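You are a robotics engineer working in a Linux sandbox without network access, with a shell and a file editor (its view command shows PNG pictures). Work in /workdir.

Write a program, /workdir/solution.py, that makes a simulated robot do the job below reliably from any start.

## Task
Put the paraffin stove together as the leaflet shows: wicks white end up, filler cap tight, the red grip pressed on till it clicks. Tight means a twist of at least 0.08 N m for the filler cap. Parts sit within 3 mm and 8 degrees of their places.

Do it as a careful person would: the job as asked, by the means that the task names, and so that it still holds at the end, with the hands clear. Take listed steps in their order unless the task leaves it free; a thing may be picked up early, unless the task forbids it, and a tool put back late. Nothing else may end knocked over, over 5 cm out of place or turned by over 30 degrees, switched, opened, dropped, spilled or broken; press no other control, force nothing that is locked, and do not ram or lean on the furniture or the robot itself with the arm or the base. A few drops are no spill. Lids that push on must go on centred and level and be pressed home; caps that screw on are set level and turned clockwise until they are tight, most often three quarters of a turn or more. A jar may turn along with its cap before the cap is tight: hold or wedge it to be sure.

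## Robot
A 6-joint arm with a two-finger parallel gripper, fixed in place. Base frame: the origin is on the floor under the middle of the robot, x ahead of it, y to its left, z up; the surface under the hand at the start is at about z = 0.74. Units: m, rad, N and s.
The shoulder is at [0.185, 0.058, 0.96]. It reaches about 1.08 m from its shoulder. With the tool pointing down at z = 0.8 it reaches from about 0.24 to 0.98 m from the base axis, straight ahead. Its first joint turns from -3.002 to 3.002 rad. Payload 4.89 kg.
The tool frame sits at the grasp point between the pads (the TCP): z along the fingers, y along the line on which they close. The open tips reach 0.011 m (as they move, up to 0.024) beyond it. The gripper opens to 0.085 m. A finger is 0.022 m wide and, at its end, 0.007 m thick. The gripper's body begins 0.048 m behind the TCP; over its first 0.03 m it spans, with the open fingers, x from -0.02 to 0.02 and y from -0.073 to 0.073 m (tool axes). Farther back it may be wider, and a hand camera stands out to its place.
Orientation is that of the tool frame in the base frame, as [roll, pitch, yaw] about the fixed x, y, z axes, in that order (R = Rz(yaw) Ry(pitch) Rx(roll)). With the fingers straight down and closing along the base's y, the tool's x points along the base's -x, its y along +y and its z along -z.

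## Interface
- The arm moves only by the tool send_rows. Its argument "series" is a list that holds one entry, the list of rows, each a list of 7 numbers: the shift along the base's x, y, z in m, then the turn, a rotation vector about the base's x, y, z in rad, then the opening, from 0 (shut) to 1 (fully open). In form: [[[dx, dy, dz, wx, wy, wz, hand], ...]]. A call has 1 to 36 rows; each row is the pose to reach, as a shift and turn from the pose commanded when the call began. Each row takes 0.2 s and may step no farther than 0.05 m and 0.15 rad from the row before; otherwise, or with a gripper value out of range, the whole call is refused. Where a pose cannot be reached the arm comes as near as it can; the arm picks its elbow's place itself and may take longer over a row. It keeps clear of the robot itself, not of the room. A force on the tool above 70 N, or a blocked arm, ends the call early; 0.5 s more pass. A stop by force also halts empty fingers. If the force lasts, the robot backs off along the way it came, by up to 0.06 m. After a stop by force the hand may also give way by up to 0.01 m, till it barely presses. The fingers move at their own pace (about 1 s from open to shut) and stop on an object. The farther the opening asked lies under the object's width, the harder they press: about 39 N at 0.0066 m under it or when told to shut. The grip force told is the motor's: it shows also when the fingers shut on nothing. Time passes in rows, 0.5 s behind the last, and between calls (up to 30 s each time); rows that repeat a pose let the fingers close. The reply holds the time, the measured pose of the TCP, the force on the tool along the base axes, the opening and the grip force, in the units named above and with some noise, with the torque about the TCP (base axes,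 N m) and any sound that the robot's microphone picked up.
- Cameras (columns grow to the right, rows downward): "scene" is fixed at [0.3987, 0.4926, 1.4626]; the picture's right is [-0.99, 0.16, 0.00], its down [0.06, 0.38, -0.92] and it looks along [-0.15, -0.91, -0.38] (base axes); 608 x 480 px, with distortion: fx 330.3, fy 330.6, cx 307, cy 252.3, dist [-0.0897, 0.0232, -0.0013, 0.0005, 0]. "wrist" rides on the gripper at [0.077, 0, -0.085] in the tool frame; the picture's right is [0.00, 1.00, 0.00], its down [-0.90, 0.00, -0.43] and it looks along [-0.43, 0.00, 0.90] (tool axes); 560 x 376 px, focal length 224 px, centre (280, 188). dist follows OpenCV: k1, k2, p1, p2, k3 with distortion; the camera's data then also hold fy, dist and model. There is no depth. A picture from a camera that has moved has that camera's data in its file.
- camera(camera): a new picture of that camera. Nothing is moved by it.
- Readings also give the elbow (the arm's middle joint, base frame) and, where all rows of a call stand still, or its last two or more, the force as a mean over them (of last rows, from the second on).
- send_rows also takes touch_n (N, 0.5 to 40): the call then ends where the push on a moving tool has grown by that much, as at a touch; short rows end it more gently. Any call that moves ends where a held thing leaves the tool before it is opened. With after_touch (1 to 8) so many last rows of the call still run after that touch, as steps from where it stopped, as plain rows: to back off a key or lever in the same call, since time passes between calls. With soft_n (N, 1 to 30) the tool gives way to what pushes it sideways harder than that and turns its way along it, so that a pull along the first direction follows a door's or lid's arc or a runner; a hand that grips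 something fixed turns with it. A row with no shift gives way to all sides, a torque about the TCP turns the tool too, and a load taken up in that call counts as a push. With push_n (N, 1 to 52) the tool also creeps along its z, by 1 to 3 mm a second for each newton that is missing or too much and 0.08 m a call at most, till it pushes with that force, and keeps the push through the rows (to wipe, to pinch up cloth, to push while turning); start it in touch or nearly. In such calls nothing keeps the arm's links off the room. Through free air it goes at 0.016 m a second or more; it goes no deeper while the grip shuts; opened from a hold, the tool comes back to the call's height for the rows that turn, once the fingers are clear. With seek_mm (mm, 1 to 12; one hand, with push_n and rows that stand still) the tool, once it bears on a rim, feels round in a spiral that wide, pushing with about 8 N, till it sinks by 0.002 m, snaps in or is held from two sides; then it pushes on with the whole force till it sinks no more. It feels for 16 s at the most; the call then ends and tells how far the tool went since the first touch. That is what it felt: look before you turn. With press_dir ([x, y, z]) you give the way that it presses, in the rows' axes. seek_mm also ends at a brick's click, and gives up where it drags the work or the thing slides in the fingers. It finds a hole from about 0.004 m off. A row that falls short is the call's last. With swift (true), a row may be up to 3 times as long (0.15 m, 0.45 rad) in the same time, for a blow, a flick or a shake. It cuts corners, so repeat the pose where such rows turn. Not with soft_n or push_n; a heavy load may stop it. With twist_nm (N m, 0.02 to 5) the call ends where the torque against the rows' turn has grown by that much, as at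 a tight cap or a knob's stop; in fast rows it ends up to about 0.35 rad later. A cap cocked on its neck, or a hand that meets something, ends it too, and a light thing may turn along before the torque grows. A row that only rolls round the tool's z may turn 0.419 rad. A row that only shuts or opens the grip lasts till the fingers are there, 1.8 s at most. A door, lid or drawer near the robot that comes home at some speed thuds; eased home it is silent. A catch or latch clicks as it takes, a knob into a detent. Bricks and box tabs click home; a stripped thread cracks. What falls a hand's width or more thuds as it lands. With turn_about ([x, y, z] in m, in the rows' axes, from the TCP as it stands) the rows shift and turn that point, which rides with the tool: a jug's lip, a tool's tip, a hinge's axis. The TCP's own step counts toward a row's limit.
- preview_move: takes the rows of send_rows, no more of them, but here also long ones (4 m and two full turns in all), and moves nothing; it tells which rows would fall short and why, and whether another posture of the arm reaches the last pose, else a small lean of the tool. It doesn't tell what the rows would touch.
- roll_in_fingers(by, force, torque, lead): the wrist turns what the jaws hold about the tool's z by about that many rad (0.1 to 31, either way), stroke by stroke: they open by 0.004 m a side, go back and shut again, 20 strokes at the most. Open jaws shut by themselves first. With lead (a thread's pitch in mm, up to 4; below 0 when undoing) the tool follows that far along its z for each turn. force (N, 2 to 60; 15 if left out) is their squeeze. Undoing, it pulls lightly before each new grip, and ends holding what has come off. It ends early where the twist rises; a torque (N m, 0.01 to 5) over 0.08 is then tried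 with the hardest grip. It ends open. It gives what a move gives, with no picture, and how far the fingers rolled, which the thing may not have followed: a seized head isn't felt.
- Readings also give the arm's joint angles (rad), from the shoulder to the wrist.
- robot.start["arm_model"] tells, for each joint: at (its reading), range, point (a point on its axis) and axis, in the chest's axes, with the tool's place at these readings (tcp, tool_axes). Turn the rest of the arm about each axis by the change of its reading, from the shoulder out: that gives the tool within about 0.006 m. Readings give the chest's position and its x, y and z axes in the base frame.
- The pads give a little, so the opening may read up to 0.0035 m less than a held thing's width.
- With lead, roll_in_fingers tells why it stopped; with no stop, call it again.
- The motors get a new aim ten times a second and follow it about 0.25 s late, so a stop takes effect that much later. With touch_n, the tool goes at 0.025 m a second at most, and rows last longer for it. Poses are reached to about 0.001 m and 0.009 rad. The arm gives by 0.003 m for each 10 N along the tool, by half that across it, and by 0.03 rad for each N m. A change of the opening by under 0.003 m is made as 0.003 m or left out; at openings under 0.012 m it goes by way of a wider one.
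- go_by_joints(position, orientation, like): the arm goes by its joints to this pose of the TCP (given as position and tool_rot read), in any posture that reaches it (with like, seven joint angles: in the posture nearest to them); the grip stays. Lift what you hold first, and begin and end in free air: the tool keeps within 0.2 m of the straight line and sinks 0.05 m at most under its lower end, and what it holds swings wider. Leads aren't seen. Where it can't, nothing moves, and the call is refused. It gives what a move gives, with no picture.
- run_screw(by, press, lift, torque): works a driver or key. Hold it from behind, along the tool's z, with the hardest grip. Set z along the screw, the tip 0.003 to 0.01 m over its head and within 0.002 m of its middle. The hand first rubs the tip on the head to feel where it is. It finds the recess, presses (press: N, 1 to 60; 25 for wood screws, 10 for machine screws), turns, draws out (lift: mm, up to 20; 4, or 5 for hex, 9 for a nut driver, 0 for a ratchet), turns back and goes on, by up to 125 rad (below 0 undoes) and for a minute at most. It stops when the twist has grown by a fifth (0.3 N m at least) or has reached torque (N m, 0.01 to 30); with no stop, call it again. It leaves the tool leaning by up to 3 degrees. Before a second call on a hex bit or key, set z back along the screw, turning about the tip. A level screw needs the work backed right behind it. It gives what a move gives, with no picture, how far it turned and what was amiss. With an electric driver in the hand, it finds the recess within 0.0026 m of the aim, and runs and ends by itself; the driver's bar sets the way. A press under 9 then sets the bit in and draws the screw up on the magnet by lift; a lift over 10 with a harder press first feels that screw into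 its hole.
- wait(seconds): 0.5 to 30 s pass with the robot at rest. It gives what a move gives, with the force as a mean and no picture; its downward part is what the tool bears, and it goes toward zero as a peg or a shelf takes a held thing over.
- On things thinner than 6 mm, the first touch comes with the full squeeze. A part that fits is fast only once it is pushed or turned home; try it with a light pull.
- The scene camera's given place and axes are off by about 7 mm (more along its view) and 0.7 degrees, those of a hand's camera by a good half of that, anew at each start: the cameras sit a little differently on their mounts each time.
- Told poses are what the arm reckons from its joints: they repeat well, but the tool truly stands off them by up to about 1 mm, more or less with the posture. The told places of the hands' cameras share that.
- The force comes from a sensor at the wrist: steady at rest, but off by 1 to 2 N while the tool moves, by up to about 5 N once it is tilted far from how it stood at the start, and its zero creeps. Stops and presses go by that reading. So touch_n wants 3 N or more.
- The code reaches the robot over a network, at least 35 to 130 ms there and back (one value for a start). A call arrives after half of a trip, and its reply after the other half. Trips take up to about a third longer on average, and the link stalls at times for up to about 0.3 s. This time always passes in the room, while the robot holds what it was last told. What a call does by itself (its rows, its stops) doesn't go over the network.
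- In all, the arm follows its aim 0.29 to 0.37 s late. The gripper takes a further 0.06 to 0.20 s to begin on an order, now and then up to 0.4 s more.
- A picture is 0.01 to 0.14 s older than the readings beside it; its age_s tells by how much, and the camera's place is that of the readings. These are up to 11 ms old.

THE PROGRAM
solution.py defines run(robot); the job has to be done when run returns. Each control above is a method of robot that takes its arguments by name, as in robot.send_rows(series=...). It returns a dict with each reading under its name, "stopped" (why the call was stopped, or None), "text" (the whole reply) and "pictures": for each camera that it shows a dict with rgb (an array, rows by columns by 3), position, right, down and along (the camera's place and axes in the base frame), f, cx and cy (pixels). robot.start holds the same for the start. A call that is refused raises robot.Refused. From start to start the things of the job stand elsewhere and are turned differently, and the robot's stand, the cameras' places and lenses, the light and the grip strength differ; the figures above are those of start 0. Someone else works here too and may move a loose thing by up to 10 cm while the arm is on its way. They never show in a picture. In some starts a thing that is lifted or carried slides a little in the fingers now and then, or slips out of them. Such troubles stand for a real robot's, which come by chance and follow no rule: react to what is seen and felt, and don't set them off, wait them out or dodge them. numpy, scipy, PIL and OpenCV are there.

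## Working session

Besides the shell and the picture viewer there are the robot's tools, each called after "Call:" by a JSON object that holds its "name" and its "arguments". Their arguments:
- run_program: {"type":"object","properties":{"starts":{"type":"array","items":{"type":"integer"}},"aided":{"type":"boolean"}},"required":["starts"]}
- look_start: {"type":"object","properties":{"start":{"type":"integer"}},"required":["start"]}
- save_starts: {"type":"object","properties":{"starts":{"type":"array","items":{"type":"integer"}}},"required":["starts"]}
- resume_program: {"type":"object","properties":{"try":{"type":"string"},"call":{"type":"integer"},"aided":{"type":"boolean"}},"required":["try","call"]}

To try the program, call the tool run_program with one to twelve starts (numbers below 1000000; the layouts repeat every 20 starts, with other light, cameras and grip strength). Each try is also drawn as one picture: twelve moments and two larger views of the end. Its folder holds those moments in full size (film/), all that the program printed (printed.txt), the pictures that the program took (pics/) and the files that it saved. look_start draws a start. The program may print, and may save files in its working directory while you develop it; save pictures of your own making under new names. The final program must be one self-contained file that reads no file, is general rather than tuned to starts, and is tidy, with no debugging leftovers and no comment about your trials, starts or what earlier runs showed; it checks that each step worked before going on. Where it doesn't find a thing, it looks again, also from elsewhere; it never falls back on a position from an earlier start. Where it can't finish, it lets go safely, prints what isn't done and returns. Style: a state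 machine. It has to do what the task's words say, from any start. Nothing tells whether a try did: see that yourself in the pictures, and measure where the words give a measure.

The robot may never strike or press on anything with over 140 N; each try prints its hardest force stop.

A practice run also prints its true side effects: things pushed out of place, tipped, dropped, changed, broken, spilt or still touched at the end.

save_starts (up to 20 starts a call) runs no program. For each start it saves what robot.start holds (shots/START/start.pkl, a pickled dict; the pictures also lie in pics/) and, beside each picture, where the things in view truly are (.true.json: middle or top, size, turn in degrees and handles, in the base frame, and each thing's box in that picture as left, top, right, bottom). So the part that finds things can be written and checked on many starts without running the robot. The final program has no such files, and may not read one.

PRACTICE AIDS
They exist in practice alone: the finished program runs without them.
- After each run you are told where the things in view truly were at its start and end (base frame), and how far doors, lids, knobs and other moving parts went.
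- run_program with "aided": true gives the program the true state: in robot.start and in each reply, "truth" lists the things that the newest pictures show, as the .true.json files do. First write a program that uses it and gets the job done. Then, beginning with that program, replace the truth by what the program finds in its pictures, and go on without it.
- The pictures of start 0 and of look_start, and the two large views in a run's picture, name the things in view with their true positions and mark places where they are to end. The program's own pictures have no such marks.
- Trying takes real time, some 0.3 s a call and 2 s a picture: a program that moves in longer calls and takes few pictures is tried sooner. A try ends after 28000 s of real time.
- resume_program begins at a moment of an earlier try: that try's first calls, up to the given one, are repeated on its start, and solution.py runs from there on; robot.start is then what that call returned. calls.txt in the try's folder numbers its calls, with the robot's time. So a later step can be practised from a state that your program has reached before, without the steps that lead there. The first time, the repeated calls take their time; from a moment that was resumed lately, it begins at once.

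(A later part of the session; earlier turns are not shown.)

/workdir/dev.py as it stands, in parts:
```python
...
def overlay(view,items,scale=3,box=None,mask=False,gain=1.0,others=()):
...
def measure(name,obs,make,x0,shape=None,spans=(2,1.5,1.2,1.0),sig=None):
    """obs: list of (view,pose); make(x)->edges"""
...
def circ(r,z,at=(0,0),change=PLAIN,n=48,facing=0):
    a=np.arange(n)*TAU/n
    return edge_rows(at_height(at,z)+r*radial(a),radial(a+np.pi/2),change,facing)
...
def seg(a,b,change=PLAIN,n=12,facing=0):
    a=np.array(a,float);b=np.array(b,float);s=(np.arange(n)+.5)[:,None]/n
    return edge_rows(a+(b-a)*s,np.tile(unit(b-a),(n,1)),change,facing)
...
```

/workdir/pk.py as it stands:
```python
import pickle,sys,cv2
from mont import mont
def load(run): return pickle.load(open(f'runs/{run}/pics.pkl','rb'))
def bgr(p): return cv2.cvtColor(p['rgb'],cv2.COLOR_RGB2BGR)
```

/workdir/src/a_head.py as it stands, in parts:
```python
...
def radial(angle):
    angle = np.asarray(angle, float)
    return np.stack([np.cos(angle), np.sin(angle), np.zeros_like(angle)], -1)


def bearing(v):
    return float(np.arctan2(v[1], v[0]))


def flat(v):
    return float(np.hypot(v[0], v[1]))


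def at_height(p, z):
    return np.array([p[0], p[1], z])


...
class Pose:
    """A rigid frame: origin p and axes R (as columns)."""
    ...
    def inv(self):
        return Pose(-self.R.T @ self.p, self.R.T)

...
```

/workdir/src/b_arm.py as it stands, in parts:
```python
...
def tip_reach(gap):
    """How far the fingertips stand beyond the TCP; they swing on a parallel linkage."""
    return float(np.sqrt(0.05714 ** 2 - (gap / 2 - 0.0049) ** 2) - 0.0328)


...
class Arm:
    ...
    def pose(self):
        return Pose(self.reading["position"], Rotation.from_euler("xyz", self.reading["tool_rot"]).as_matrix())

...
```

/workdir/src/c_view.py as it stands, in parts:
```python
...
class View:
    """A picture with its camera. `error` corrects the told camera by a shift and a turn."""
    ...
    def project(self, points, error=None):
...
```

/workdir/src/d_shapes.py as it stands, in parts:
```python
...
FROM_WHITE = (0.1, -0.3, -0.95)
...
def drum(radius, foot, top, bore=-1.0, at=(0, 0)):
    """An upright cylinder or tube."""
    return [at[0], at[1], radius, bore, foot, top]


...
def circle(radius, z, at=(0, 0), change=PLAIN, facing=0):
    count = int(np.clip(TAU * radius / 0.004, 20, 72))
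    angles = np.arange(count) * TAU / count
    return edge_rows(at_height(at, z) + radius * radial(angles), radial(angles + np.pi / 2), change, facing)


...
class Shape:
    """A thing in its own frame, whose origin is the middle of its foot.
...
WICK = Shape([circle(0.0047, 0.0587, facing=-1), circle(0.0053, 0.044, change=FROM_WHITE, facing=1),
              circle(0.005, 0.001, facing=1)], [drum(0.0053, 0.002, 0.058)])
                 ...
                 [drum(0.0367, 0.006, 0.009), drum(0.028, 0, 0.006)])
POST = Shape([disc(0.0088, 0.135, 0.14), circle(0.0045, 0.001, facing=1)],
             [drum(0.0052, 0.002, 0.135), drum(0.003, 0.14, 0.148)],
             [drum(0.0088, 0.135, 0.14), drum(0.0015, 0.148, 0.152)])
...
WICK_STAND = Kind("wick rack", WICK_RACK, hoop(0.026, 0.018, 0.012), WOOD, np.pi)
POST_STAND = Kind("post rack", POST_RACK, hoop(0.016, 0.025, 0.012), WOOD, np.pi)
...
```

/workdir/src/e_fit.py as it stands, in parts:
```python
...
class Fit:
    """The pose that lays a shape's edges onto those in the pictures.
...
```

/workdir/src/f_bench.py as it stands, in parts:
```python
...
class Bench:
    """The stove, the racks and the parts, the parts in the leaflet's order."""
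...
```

View /workdir/runs/009_start25/film.png

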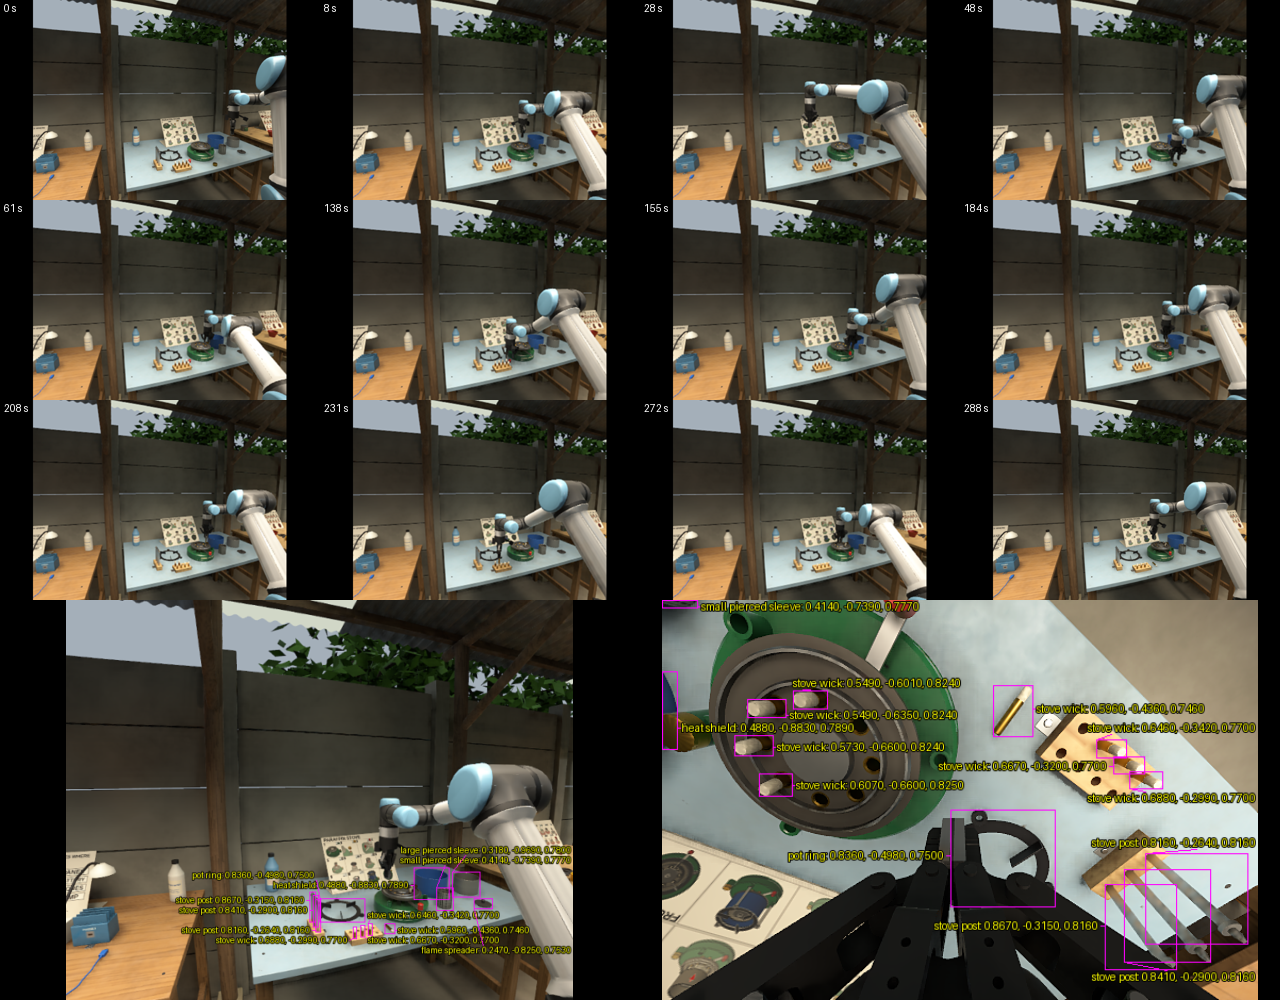

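```bash
cd /workdir && for s in 20 22 23 24 25 26; do echo "=== $s"; grep -E "^(aim|insert)|above seat|fit (WICK|POST|CAP|GRIP|SMALL|SPREADER|LARGE|SHIELD|RING)" runs/009_start$s/trace.txt | awk '/^aim/{n=$2" "$3; a=1;next} a&&/fit/{print n,$0} /above/{a=0; if(ins){print "      ->",$0};ins=0} /^insert/{ins=1}' | cut -c1-120; done | head -150
```

```text
=== 20
filler cap#0      fit CAP sup 0.52 21 [-0.2 -0.2 -0.4 0.4 0.4 -0.0] 
      ->    above seat 3.9 off [0.7 0.1] tilt 0.006
red grip#1      fit GRIP sup 0.93 15 [-0.1 0.2 1.1 -0.7 -2.9 0.0] 
      ->    above seat 0.9 off [0.5 -0.2] tilt 0.003
wick#2       fit WICK sup 0.85 34 [0.2 -0.0 -0.2 2.0 7.9 0.0] 
      ->    above seat 0.6 off [0.2 -0.3] tilt 0.008
wick#3       fit WICK sup 0.73 44 [-0.2 -0.9 -0.2 8.1 8.0 0.0] 
      ->    above seat 0.3 off [-0.5 -0.2] tilt 0.014
wick#4       fit WICK sup 0.72 39 [0.1 0.0 0.8 2.6 -1.7 -0.0] 
      ->    above seat -0.7 off [0.2 -0.2] tilt 0.009
wick#5       fit WICK sup 0.69 39 [0.1 -0.0 0.9 1.3 -5.1 -0.0] 
      ->    above seat -0.7 off [0.3 -0.3] tilt 0.006
wick#6       fit WICK sup 0.72 40 [-0.1 -0.3 0.9 4.8 -0.6 -0.1] 
      ->    above seat -1.3 off [0.8 -0.5] tilt 0.006
wick#7       fit WICK sup 0.65 37 [-0.3 -0.3 1.0 1.7 -6.8 -0.1] 
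      ->    above seat -0.8 off [0.3 -0.8] tilt 0.014
wick#8       fit WICK sup 0.81 37 [-0.1 -0.0 0.5 -2.9 -5.4 0.0] 
      ->    above seat -0.6 off [0.9 -0.9] tilt 0.015
wick#9       fit WICK sup 0.86 36 [-0.3 -0.1 -0.2 -0.5 4.6 -0.0] 
      ->    above seat 0.3 off [0.0 -0.6] tilt 0.004
small sleeve#10      fit SMALL_SLEEVE sup 0.81 141 [-0.2 -0.2 0.3 2.3 -3.0 0.0] 
small sleeve#10      fit SMALL_SLEEVE sup 0.79 140 [0.4 0.1 0.1 -2.1 2.5 -0.0] 
      ->    above seat -0.2 off [0.2 -0.1] tilt 0.005
flame spreader#11      fit SPREADER sup 0.92 49 [1.1 0.0 0.2 -0.3 -8.2 -0.0] 
      ->    above seat -1.4 off [0.2 0.3] tilt 0.010
=== 22
filler cap#0      fit CAP sup 0.58 26 [-0.8 0.4 -0.9 -1.5 -4.5 0.0] 
      ->    above seat 3.9 off [-0.7 -0.6] tilt 0.003
red grip#1      fit GRIP sup 0.62 16 [0.0 0.2 -1.1 -0.9 2.0 0.0] 
      ->    above seat 1.6 off [-0.9 0.9] tilt 0.004
wick#2       fit WICK sup 0.93 43 [0.5 0.5 0.7 -7.8 17.8 0.1] 
      ->    above seat -0.9 off [0.5 -0.0] tilt 0.016
wick#3       fit WICK sup 0.81 43 [0.5 0.5 1.5 -5.8 16.1 -0.0] 
      ->    above seat -1.5 off [0.0 -0.4] tilt 0.019
=== 23
filler cap#0      fit CAP sup 0.67 24 [0.8 -0.2 -0.8 0.6 -0.3 0.0] 
      ->    above seat 4.1 off [-0.6 0.4] tilt 0.003
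red grip#1      fit GRIP sup 0.93 14 [0.1 0.1 0.0 -0.7 0.3 -0.0] 
      ->    above seat 2.0 off [-0.3 0.3] tilt 0.006
wick#2       fit WICK sup 0.84 38 [0.2 -0.4 -0.6 5.7 9.1 -0.0] 
      ->    above seat -0.0 off [-0.0 0.1] tilt 0.011
wick#3       fit WICK sup 0.85 41 [0.2 -0.2 0.5 1.7 4.0 0.0] 
      ->    above seat -0.7 off [0.4 -0.2] tilt 0.006
wick#4       fit WICK sup 0.90 39 [-0.1 0.1 0.4 -0.3 2.7 -0.0] 
      ->    above seat -0.6 off [-0.1 -0.3] tilt 0.005
wick#5       fit WICK sup 0.79 39 [0.1 -0.5 0.2 4.5 9.7 -0.0] 
      ->    above seat -0.2 off [-0.3 -0.2] tilt 0.012
wick#6       fit WICK sup 1.00 39 [0.0 -0.3 1.1 3.9 0.1 -0.0] 
      ->    above seat -1.3 off [0.3 -0.6] tilt 0.008
wick#7       fit WICK sup 0.87 38 [-0.1 -0.2 1.0 2.9 -0.9 -0.0] 
      ->    above seat -0.8 off [-0.1 -0.5] tilt 0.001
wick#8       fit WICK sup 0.88 41 [0.0 -0.0 0.9 -0.4 -4.6 -0.0] 
      ->    above seat -1.1 off [0.8 -0.3] tilt 0.011
wick#9       fit WICK sup 0.90 39 [0.1 -0.3 0.6 2.1 5.8 -0.1] 
      ->    above seat -0.6 off [-0.1 -0.2] tilt 0.008
small sleeve#10      fit SMALL_SLEEVE sup 0.90 135 [0.2 -0.1 0.2 -0.2 -1.4 0.0] 
small sleeve#10      fit SMALL_SLEEVE sup 0.90 135 [0.1 -0.3 -0.2 1.5 -0.8 0.0] 
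      ->    above seat -0.4 off [-0.3 -0.6] tilt 0.008
flame spreader#11      fit SPREADER sup 0.88 49 [0.7 -0.2 -0.3 0.6 -7.0 -0.0] 
      ->    above seat -0.7 off [-0.2 -0.3] tilt 0.011
large sleeve#12      fit LARGE_SLEEVE sup 0.64 162 [1.1 0.5 -2.3 -11.5 21.2 4.4] 
large sleeve#12      fit LARGE_SLEEVE sup 0.61 145 [0.2 -0.9 0.5 -9.9 -4.5 0.4] 
      ->    above seat 2.0 off [-0.0 0.5] tilt 0.006
heat shield#13      fit SHIELD sup 0.63 149 [0.1 0.0 -0.7 -15.9 23.6 0.7] 
heat shield#13      fit SHIELD sup 0.67 117 [-0.2 -0.0 -0.3 -4.1 2.9 -0.8] 
      ->    above seat 0.9 off [0.5 0.5] tilt 0.007
post#14       fit POST sup 0.73 103 [1.2 0.5 -1.3 -0.1 4.3 0.1] 
post#14       fit POST sup 0.65 57 [0.4 -0.2 -0.6 -0.1 2.4 -0.1] 
      ->    above seat 1.8 off [0.3 -0.3] tilt 0.002
post#15       fit POST sup 0.69 105 [0.4 -0.6 -1.4 12.2 4.2 0.0] 
post#15       fit POST sup 0.65 103 [0.1 -0.2 -1.5 1.1 5.5 -0.0] 
=== 24
filler cap#0      fit CAP sup 0.58 24 [-0.1 0.3 -0.6 -0.8 -2.7 0.0] 
      ->    above seat 3.5 off [-0.3 -0.1] tilt 0.005
red grip#1      fit GRIP sup 0.62 16 [-0.3 0.2 -0.8 -0.8 -0.2 0.0] 
      ->    above seat 2.5 off [-0.3 -0.4] tilt 0.004
wick#2       fit WICK sup 0.95 38 [0.1 0.6 0.0 -5.9 18.7 -0.0] 
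      ->    above seat -0.0 off [-0.3 0.1] tilt 0.020
wick#3       fit WICK sup 0.69 39 [0.2 -0.2 0.7 5.6 7.6 -0.1] 
      ->    above seat -0.7 off [-0.2 -0.7] tilt 0.010
wick#4       fit WICK sup 0.76 45 [0.1 0.6 0.8 -6.6 11.6 -0.0] 
      ->    above seat -1.0 off [0.8 -0.2] tilt 0.014
wick#5       fit WICK sup 0.78 41 [0.2 0.2 0.4 -1.6 13.3 0.0] 
      ->    above seat -0.7 off [0.3 -0.4] tilt 0.016
wick#6       fit WICK sup 0.88 41 [0.2 0.4 0.5 -5.7 13.7 0.2] 
      ->    above seat -0.8 off [0.6 -0.1] tilt 0.019
wick#7       fit WICK sup 0.84 38 [0.1 0.3 0.8 -1.9 3.5 0.0] 
      ->    above seat -1.1 off [0.5 -0.4] tilt 0.008
wick#8       fit WICK sup 0.78 41 [0.2 0.3 -0.1 -3.4 16.2 0.1] 
      ->    above seat -0.1 off [0.3 -0.8] tilt 0.005
wick#9       fit WICK sup 0.92 38 [-0.1 0.3 0.3 -2.7 1.5 0.0] 
      ->    above seat -0.2 off [0.3 -0.4] tilt 0.006
small sleeve#10      fit SMALL_SLEEVE sup 0.84 135 [-0.9 0.2 -0.0 -1.7 -2.3 -0.0] 
small sleeve#10      fit SMALL_SLEEVE sup 0.81 134 [0.4 0.5 0.0 -0.5 -0.3 -0.3] 
      ->    above seat -0.1 off [0.2 0.1] tilt 0.005
flame spreader#11      fit SPREADER sup 0.90 48 [-0.5 0.5 -0.4 -6.8 2.8 0.1] 
      ->    above seat -0.7 off [0.6 0.0] tilt 0.007
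large sleeve#12      fit LARGE_SLEEVE sup 0.70 196 [0.9 0.7 -0.1 18.0 14.2 -3.4] 
large sleeve#12      fit LARGE_SLEEVE sup 0.65 177 [-0.1 0.5 1.0 8.9 -3.8 0.5] 
      ->    above seat 2.5 off [-0.3 -0.6] tilt 0.006
heat shield#13      fit SHIELD sup 0.86 178 [0.7 0.3 -0.1 11.0 6.2 -3.9] 
heat shield#13      fit SHIELD sup 0.78 154 [0.1 0.1 -1.2 7.1 -4.3 -0.8] 
      ->    above seat 0.0 off [0.2 -0.8] tilt 0.016
post#14       fit POST sup 0.83 105 [0.5 0.1 -0.3 9.6 14.5 -0.0] 
post#14       fit POST sup 0.82 56 [0.2 0.3 -0.5 -3.7 0.4 0.1] 
      ->    above seat 0.9 off [0.3 0.0] tilt 0.009
post#15       fit POST sup 0.61 105 [0.6 -0.6 -0.2 8.4 18.3 0.1] 
post#15       fit POST sup 0.70 105 [0.5 0.1 -1.1 -3.1 1.3 0.1] 
      ->    above seat 1.5 off [-0.0 -0.9] tilt 0.003
post#16       fit POST sup 0.80 103 [0.3 0.6 -1.4 5.1 22.7 -0.0] 
post#16       fit POST sup 0.71 103 [0.9 0.4 -1.8 3.0 2.6 -0.0] 
=== 25
filler cap#0      fit CAP sup 0.62 21 [0.2 0.1 -0.8 -0.2 -1.5 0.0] 
      ->    above seat 4.0 off [-1.2 -0.2] tilt 0.002
red grip#1      fit GRIP sup 0.80 15 [0.2 0.0 -0.8 0.0 3.9 0.0] 
      ->    above seat 2.7 off [-0.3 0.5] tilt 0.005
wick#2       fit WICK sup 0.78 46 [0.6 0.7 1.6 -7.2 10.6 0.2] 
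      ->    above seat -1.3 off [0.4 -0.9] tilt 0.008
wick#3       fit WICK sup 0.75 40 [1.0 0.1 1.4 -1.1 20.2 0.0] 
      ->    above seat -0.9 off [-0.6 -0.5] tilt 0.019
wick#4       fit WICK sup 0.67 42 [0.3 0.3 2.1 -0.7 -2.0 0.1] 
      ->    above seat -1.9 off [0.1 -1.7] tilt 0.011
wick#5       fit WICK sup 0.59 39 [0.0 0.3 0.7 -3.0 8.9 0.0] 
      ->    above seat -0.5 off [-0.3 -1.1] tilt 0.003
=== 26
filler cap#0      fit CAP sup 0.74 23 [0.5 -0.3 -1.2 1.0 -1.8 0.0] 
```

```bash
cd /workdir && cat >> dev.py <<'E'
from PIL import Image
def run_log(run): return pickle.load(open(f'/workdir/runs/{run}/log.pkl','rb'))
def run_view(run,n,log=None):
    e=(log or run_log(run))[n]
    fs=sorted(glob.glob(f'/workdir/runs/{run}/pics/*_wrist.png'))
    L=len(log or run_log(run));fs=fs[len(fs)-L:]
    p=dict(e['picture'],rgb=np.array(Image.open(fs[n]).convert('RGB')))
    return View(p,e['error'],Pose(*e['tool']),e['gap']),e
def bench_of(e):
    b=Bench();b.stove=Pose(*e['stove'])
    for k in (WICK_STAND,POST_STAND):
        if k.name in e['racks']: b.racks[k]=Pose(*e['racks'][k.name])
    for p,q in zip(b.parts,e['poses']): p.pose=q and Pose(*q)
    return b
E
ls runs/009_start23/pics | head -5; ls runs/009_start23/pics | wc -l; python3 - <<'E'
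exec(open('/workdir/dev.py').read())
ims=[]
for run,n in (('009_start23',56),('009_start23',57),('009_start24',62),('009_start24',63)):
    v,e=run_view(run,n)
    po=Pose(*e['tool'])@Pose(*e['hold'])
    im=overlay(v,[(POST,po)],scale=5,gain=1.3)
    raw=overlay(v,[],scale=5,gain=1.3)
    ims+= [raw[550:1500,1250:1550],im[550:1500,1250:1550]]
cv2.imwrite('v/a.png',np.hstack(ims))
E
```

```text
000_scene.json
000_scene.png
000_wrist.json
000_wrist.png
001_scene.json
122
```

View /workdir/v/a.png

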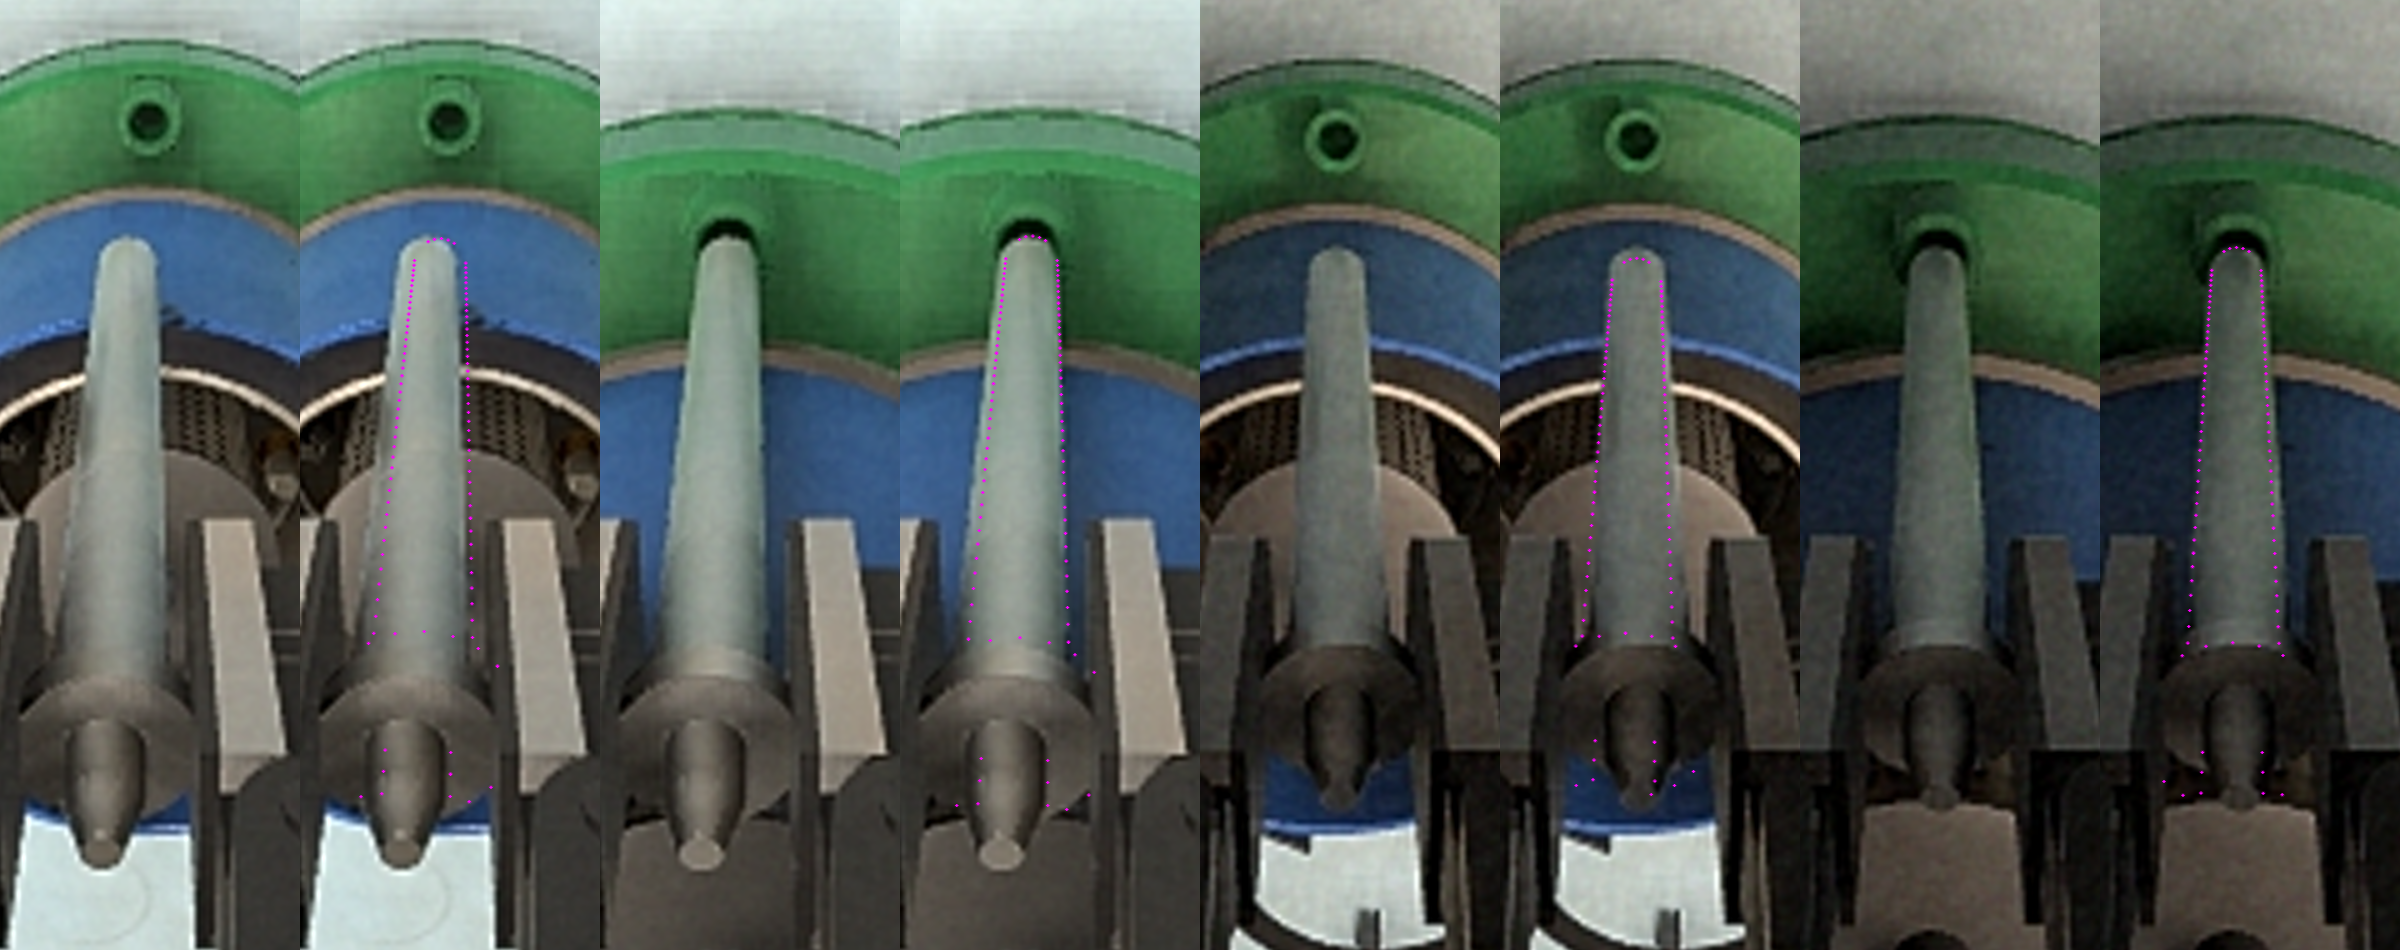

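```bash
cd /workdir && cat shots/1/pics/000_wrist.true.json | head -40; python3 - <<'E'
exec(open('/workdir/dev.py').read())
# post measure: standing in rack (approach pics) and seated (check pics)
obs=[];held=[]
for run in ('008_start1','009_start23','009_start24'):
    log=run_log(run)
    for e in log:
        if e['part'] in (14,15,16) and e['state'] in('approach','check'):
            v,_=run_view(run,e['n'],log);po=Pose(*e['poses'][e['part']])
            f=Fit(POST,po,[v],[.001,.001,0,.003,.003,0]);obs.append((v,f.pose))
print(len(obs))
ims=[]
for v,po in obs[:8]:
    c=v.project(po([0,0,.14]));im=overlay(v,[],scale=8,gain=1.3)
    for e in (circ(.0088,.14),circ(.0088,.135),circ(.003,.14),circ(.0015,.152),circ(.003,.148)):
        for q in v.project(po(e[::2,:3])): cv2.circle(im,tuple(np.round((q+.5)*8-.5).astype(int).tolist()),1,(255,0,255),-1)
    ims.append(cv2.getRectSubPix(im,(300,400),tuple(map(float,(c+.5)*8))))
cv2.imwrite('v/a.png',np.vstack([np.hstack(ims[:4]),np.hstack(ims[4:8])]))
E
```

```text
{"time_s": 0.0, "things": [{"name": "stove wick", "centre": [0.606, -0.217, 0.77], "size": [0.011, 0.011, 0.059], "yaw": -135.0, "tilt": 0, "foot_top_z": [0.74, 0.799], "box": [208, 126, 222, 139]}, {"name": "stove wick", "centre": [0.585, -0.238, 0.77], "size": [0.011, 0.011, 0.059], "yaw": -135.0, "tilt": 0, "foot_top_z": [0.74, 0.799], "box": [190, 111, 206, 123]}, {"name": "stove wick", "centre": [0.564, -0.26, 0.77], "size": [0.011, 0.011, 0.059], "yaw": -135.0, "tilt": 0, "foot_top_z": [0.74, 0.799], "box": [171, 96, 190, 106]}, {"name": "stove wick", "centre": [0.542, -0.281, 0.77], "size": [0.011, 0.011, 0.059], "yaw": -135.0, "tilt": 0, "foot_top_z": [0.74, 0.799], "box": [150, 79, 172, 88]}, {"name": "stove wick", "centre": [0.582, -0.193, 0.77], "size":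 [0.011, 0.011, 0.059], "yaw": -135.0, "tilt": 0, "foot_top_z": [0.74, 0.799], "box": [224, 109, 237, 121]}, {"name": "stove wick", "centre": [0.561, -0.214, 0.77], "size": [0.011, 0.011, 0.059], "yaw": -135.0, "tilt": 0, "foot_top_z": [0.74, 0.799], "box": [205, 94, 221, 104]}, {"name": "stove wick", "centre": [0.54, -0.235, 0.77], "size": [0.011, 0.011, 0.059], "yaw": -135.0, "tilt": 0, "foot_top_z": [0.74, 0.799], "box": [186, 77, 204, 86]}, {"name": "stove wick", "centre": [0.518, -0.257, 0.77], "size": [0.011, 0.011, 0.059], "yaw": -135.0, "tilt": 0, "foot_top_z": [0.74, 0.799], "box": [165, 57, 186, 69]}, {"name": "small pierced sleeve", "centre": [0.306, -0.639, 0.777], "size": [0.066, 0.066, 0.075], "yaw": -137.0, "tilt": 0, "foot_top_z": [0.74, 0.815]}, {"name": "large pierced sleeve", "centre": [0.235, -0.88, 0.78], "size": [0.122, 0.122, 0.08], "yaw": 33.0, "tilt": 0, "foot_top_z": [0.74, 0.82]}, {"name": "heat shield", "centre": [0.387, -0.769, 0.789], "size": [0.164, 0.164, 0.098], "yaw": -140.0, "tilt": 0, "foot_top_z": [0.74, 0.838]}, {"name": "flame spreader", "centre": [0.181, -0.713, 0.753], "size": [0.074, 0.074, 0.026], "yaw": 12.0, "tilt": 0, "foot_top_z": [0.74, 0.766]}, {"name": "stove post", "centre": [0.71, -0.158, 0.816], "size": [0.018, 0.018, 0.152], "yaw": -135.0, "tilt": 0, "foot_top_z": [0.74, 0.892], "box": [244, 191, 263, 241]}, {"name": "stove post", "centre": [0.735, -0.184, 0.816], "size": [0.018, 0.018, 0.152], "yaw": -135.0, "tilt": 0, "foot_top_z": [0.74, 0.892], "box": [225, 204, 248, 258]}, {"name": "stove post", "centre": [0.761, -0.209, 0.816], "size": [0.018, 0.018, 0.152], "yaw": -135.0, "tilt": 0, "foot_top_z": [0.74, 0.892], "box": [208, 217, 235, 273]}, {"name": "pot ring", "centre": [0.68, -0.346, 0.75], "size": [0.201, 0.208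, 0.021], "yaw": 138.0, "tilt": 0, "foot_top_z": [0.74, 0.761], "box": [90, 119, 218, 230]}]}14
```

View /workdir/v/a.png

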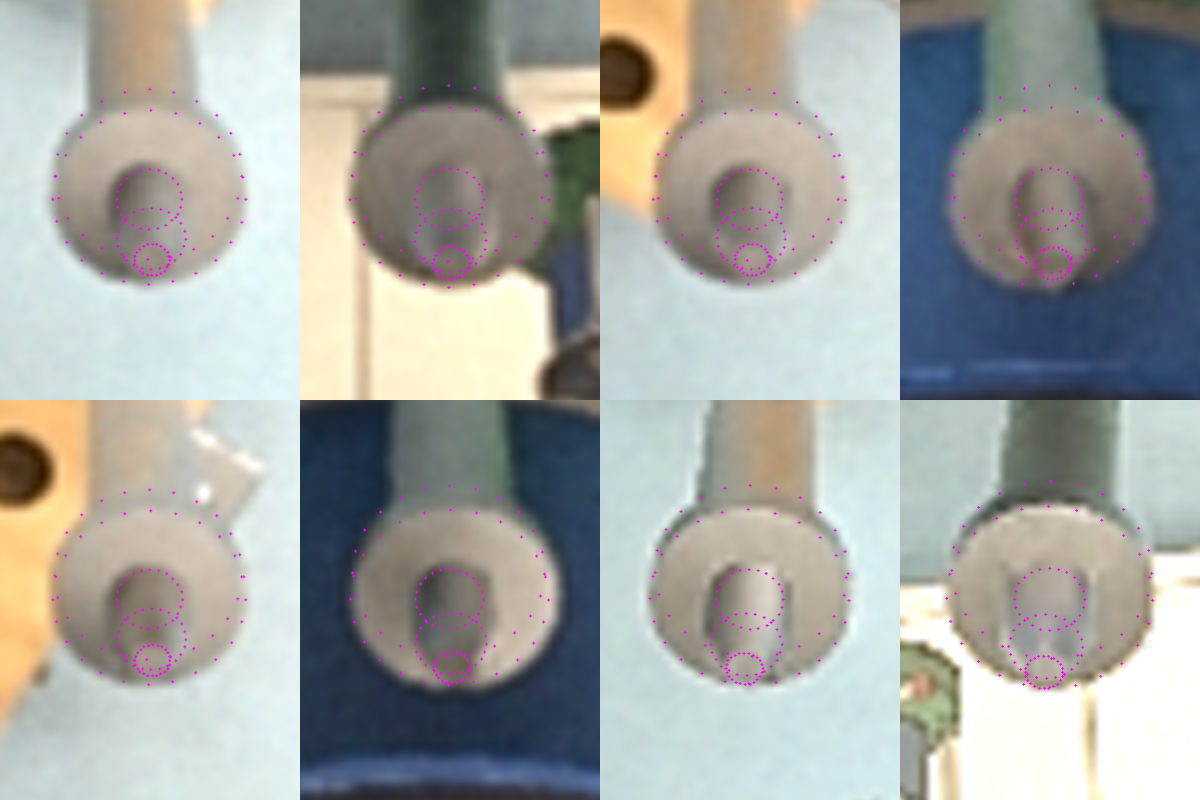

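```bash
cd /workdir && cat > t11.py <<'E'
exec(open('/workdir/dev.py').read())
P2=Shape([circle(0.0088,0.14),circle(0.0034,0.14,facing=1),circle(0.0016,0.152,facing=-1),circle(0.0045,0.001,facing=1)],
   [drum(0.0052,0.002,0.133),drum(0.0034,0.14,0.147)],[drum(0.0088,0.137,0.14),drum(0.0016,0.147,0.152)])
obs=[];held=[]
for run in ('008_start1','009_start23','009_start24'):
    log=run_log(run)
    for e in log:
        if e['part'] in (14,15,16):
            v,_=run_view(run,e['n'],log)
            if e['state'] in('approach','check'):
                po=Pose(*e['poses'][e['part']])
                f=Fit(P2,po,[v],[.001,.001,0,.003,.003,0]);obs.append((v,f.pose))
                g=Fit(P2,po,[v],[.001,.001,0.003,.02,.02,0]);print(run,e['n'],e['state'],'%.2f'%f.support,'free z %.1f'%(1000*(g.pose.p[2]-po.p[2])),'%.2f'%g.support)
                if e['state']=='approach': h0=None
            else:
                tool=Pose(*e['tool'])
                if h0 is None: h0=Pose(*e['hold'])
                pinch=tool@Pose([0,0,tip_reach(.0175)-.009])
                for z in (.0003,.003):
                    g=Fit(P2,tool@h0,[v],[.001,.0004,z,.008,.02,.008],(),pinch);print('    held',e['n'],'%.2f'%g.support,(g.state*g.scale)[:6]*1000)
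                    if z<.001: held.append((v,g.pose))
for nm,o in (('free',obs),('held',held)):
    print(nm)
    measure('collar',o,lambda x:circ(x[0],x[1]),[.0088,.14],P2)
    measure('pinbase',o,lambda x:circ(x[0],.14,facing=1,n=24),[.0034],None)
    measure('tip',o,lambda x:circ(x[0],x[1],facing=-1,n=24),[.0016,.152],None)
    measure('foot',o,lambda x:circ(x[0],0.001,facing=1,n=24),[.0045],None)
E
python3 t11.py
```

```text
008_start1 51 approach 0.66 free z 2.9 0.70
    held 52 0.73 [-0.1266  0.2966 -0.1184 -5.769   8.475   0.1396]
    held 52 0.77 [ 1.0595  0.3151 -1.7308 -5.7854  2.8576  0.1852]
    held 53 0.60 [ -0.4855   0.2729  -0.0607  -0.3358 -12.9257   0.1002]
    held 53 0.66 [  0.194    0.2791  -1.077    0.4005 -16.6615   0.1409]
008_start1 54 check 0.45 free z 0.7 0.46
008_start1 55 approach 0.71 free z 2.5 0.78
    held 56 0.62 [ 0.6326  1.6477 -0.1121 -3.953  13.332   0.1843]
    held 56 0.68 [ 1.7681  1.4884 -1.6609 -4.4109  7.3228  0.1639]
    held 57 0.59 [ 0.5629  1.2471 -0.0751 -2.3941 15.1296  0.1382]
    held 57 0.63 [ 1.523   1.3032 -1.3947 -2.4075 10.7189  0.1378]
008_start1 58 check 0.63 free z 4.6 0.71
008_start1 59 approach 0.73 free z 2.1 0.79
    held 60 0.70 [ 0.7353 -0.5481  0.0383 -5.1672 11.0011  0.1945]
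    held 60 0.68 [ 0.5291 -0.55    0.2252 -5.184  12.275   0.186 ]
    held 61 0.65 [ 1.1024 -0.8164  0.0375 -3.7379 15.4487  0.2795]
    held 61 0.67 [ 0.862  -0.7974  0.371  -3.7327 16.9102  0.2686]
008_start1 62 check 0.64 free z 4.7 0.75
009_start23 51 approach 0.75 free z 2.7 0.69
    held 52 0.80 [-0.1293  0.0003 -0.1367 -3.539  12.1994  0.0179]
    held 52 0.78 [ 1.1034  0.1656 -1.5507 -2.4641  5.811   0.0769]
    held 53 0.46 [ 0.2917  0.2154 -0.0704 -0.6956 23.5215  0.0111]
    held 53 0.48 [ 1.1273  0.403  -1.0686  0.6867 19.0988  0.0503]
009_start23 54 check 0.52 free z 2.4 0.58
009_start23 55 approach 0.66 free z 4.2 0.71
    held 56 0.71 [-0.7994 -0.8073 -0.1089  6.2646  9.8545 -0.059 ]
    held 56 0.70 [ 0.7543 -0.8594 -1.7512  8.4028  2.4507  0.0274]
    held 57 0.67 [-0.7618 -0.8999 -0.0957  8.141  11.8695 -0.0767]
    held 57 0.65 [ 0.1108 -0.9643 -1.0845  8.0765  8.4343 -0.0171]
009_start24 53 approach 0.71 free z 3.5 0.81
    held 54 0.80 [ 0.5395  0.1916 -0.0329 10.8583 13.0427 -0.0348]
    held 54 0.79 [ 0.9836  0.2054 -0.5086 10.1098 11.0786 -0.0073]
    held 55 0.65 [ 0.2497  0.5021 -0.0446  6.6665 10.3122 -0.0124]
    held 55 0.65 [ 0.6332  0.4919 -0.5583  7.4516  5.5761  0.0064]
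009_start24 56 check 0.63 free z 1.8 0.62
009_start24 57 approach 0.76 free z 2.9 0.80
    held 58 0.69 [ 0.9368 -0.4038 -0.0084  8.5057 15.0357  0.0809]
    held 58 0.70 [ 1.078  -0.4091 -0.2056  8.3645 14.0529  0.0903]
    held 59 0.70 [ 0.6988 -0.1641 -0.0395  4.2438 17.8464  0.026 ]
    held 59 0.71 [ 1.0901 -0.2229 -0.4785  4.6621 16.176   0.043 ]
009_start24 60 check 0.71 free z 5.5 0.78
009_start24 61 approach 0.69 free z 2.0 0.70
    held 62 0.73 [ 1.2879  0.5073  0.0758  3.2923 10.65    0.0084]
    held 62 0.71 [ 0.923   0.5069 -0.2572  3.1012 14.6197  0.0068]
    held 63 0.60 [ 0.2404  0.5134 -0.0077  5.3762 23.0614 -0.0409]
    held 63 0.62 [ 0.6736  0.5871 -0.3563  5.4783 21.1609 -0.0204]
free
collar         [  8.95 140.17] med 0.22 sup 0.84 672
pinbase        [3.62] med 0.21 sup 0.77 161
tip            [  1.74 152.44] med 0.32 sup 0.66 170
foot           [4.84] med 0.31 sup 0.34 157
held
collar         [  8.94 140.01] med 0.26 sup 0.64 394
pinbase        [3.46] med 0.28 sup 0.64 180
tip            [  1.5  152.24] med 0.31 sup 0.65 198
foot           [4.56] med 0.25 sup 0.74 178
```

```bash
cd /workdir && cat >> t11.py <<'E'
print('shaft')
for nm,o in (('free',obs),('held',held)):
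  for z0,z1 in ((.035,.07),(.07,.125)):
    rs=[]
    for v,po in o:
        eye=po.inv()(v.camera.p)
        def mk(x):
            s=Shape([circle(.001,0)],[drum(x[0],z0,z1,at=x[1:3])]);t=eye-[x[1],x[2],0]
            return np.vstack([seg(at_height(r,z0),at_height(r,z1)) for r in [np.array([x[1],x[2],0])+x[0]*radial(bearing(t)+sd*np.arccos(x[0]/flat(t))) for sd in(-1,1)]])
        import io,contextlib
        with contextlib.redirect_stdout(io.StringIO()): rs.append(measure('s',[(v,po)],mk,[.0053,0,0],sig=[.01,.001,.001])[0])
    print(nm,z0,np.round(np.array(rs)*1000,2),np.median(rs))
E
python3 t11.py | tail -5
```

```text
shaft
free 0.035 [6.04 5.13 5.79 5.95 6.14 6.15 6.09 4.47 6.01 5.81 6.09 6.12 6.18 4.93] 0.0060257686476409104
free 0.07 [5.93 4.39 5.84 6.14 5.71 6.08 5.88 5.76 5.8  5.92 5.51 5.65 6.   5.95] 0.005862075023078445
held 0.035 [5.21 5.47 6.01 5.93 6.06 6.05 5.66 5.4  6.   5.95 5.03 5.08 5.97 5.91 5.85 5.9 ] 0.005903554143240354
held 0.07 [5.77 5.09 6.06 5.91 5.41 5.96 5.92 5.86 4.93 4.93 5.47 5.47 6.06 5.91 5.24 5.89] 0.0058156561465166675
```

```bash
cd /workdir && python3 - <<'E'
s=open('src/d_shapes.py').read()
a=s.index('POST = Shape(');b=s.index('EYES =')
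s=s[:a]+'''POST = Shape([circle(0.009, 0.14), circle(0.0035, 0.14, facing=1), circle(0.0016, 0.152, facing=-1),
              circle(0.0047, 0.001, facing=1)], [drum(0.006, 0.005, 0.133), drum(0.0035, 0.14, 0.147)],
             [drum(0.009, 0.137, 0.14), drum(0.0016, 0.147, 0.152), drum(0.0045, 0, 0.005)])
'''+s[b:]
open('src/d_shapes.py','w').write(s)
E
cat > t12.py <<'E'
exec(open('/workdir/dev.py').read())
import io,contextlib
RUNS=['008_start1']+[f'009_start{s}' for s in (20,22,23,24,25,26)]
def gather(parts,shape):
    obs=[];held=[];seated=[]
    for run in RUNS:
        log=run_log(run)
        for e in log:
            if e['part'] in parts and e['state'] in ('approach','check','aim'):
                v,_=run_view(run,e['n'],log)
                if e['state']!='aim':
                    f=Fit(shape,Pose(*e['poses'][e['part']]),[v],[.001,.001,0,.003,.003,0.01]);h0=None
                    if f.support>.45: (obs if e['state']=='approach' else seated).append((v,f.pose))
                else:
                    tool=Pose(*e['tool'])
                    if h0 is None: h0=Pose(*e['hold'])
                    g=Fit(shape,tool@h0,[v],[.001,.0004,.0002,.008,.02,.008],(),tool@Pose([0,0,.015]));held.append((v,g.pose))
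    return obs,held,seated
def shaft(o,r0,z0,z1):
    rs=[]
    for v,po in o:
        eye=po.inv()(v.camera.p)
        def mk(x):
            t=eye-[x[1],x[2],0]
            return np.vstack([seg(at_height(r,z0),at_height(r,z1)) for r in [np.array([x[1],x[2],0])+x[0]*radial(bearing(t)+sd*np.arccos(min(1,x[0]/flat(t)))) for sd in(-1,1)]])
        with contextlib.redirect_stdout(io.StringIO()): rs.append(measure('s',[(v,po)],mk,[r0,0,0],sig=[.01,.001,.001],spans=(2.5,2,1.5))[0])
    print('   shaft',z0,z1,np.round(np.percentile(rs,[20,50,80])*1000,2))
def sheet(o,shape,name,k=8,box=360,scale=6,z=0):
    ims=[]
    for v,po in o[::max(1,len(o)//k)][:k]:
        ims.append(overlay(v,[(shape,po)],scale=scale,box=box,gain=1.2))
    while len(ims)<k: ims.append(ims[0]*0)
    return np.hstack(ims)
if __name__=='__main__':
    o,h,s=gather(range(2,10),WICK)
    for nm,x in (('rack',o),('held',h),('seat',s)):
        print(nm,len(x));shaft(x,.0055,.024 if nm!='seat' else .036,.043);shaft(x,.0053,.046,.056)
        measure('top',x[::3],lambda x:circ(x[0],x[1],facing=-1,n=24),[.0047,.0587])
        measure('band',x[::3],lambda x:circ(.0053,x[0],change=FROM_WHITE,facing=1,n=24),[.044])
    measure('foot',h[::2],lambda x:circ(x[0],.001,facing=1,n=24),[.005])
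    rows=[sheet(x,WICK,'',k=5,box=400,scale=7) for x in (o,h,s)]
    cv2.imwrite('v/a.png',np.vstack(rows))
E
python3 t12.py
```

```text
rack 40
   shaft 0.024 0.043 [5.31 5.42 5.5 ]
   shaft 0.046 0.056 [5.05 5.12 5.25]
top            [ 5.3  57.13] med 0.25 sup 0.85 179
band           [44.66] med 0.30 sup 0.66 157
held 38
   shaft 0.024 0.043 [4.87 5.23 5.48]
   shaft 0.046 0.056 [5.3 5.3 5.3]
top            [ 3.98 59.25] med 0.27 sup 0.64 110
band           [44.6] med 0.35 sup 0.61 90
seat 38
   shaft 0.036 0.043 [4.83 4.96 5.04]
   shaft 0.046 0.056 [5.16 5.25 5.34]
top            [ 5.21 57.75] med 0.18 sup 0.98 169
band           [43.89] med 0.17 sup 0.98 143
foot           [5.06] med 0.26 sup 0.87 211<string>:54: RuntimeWarning: divide by zero encountered in scalar divide
```

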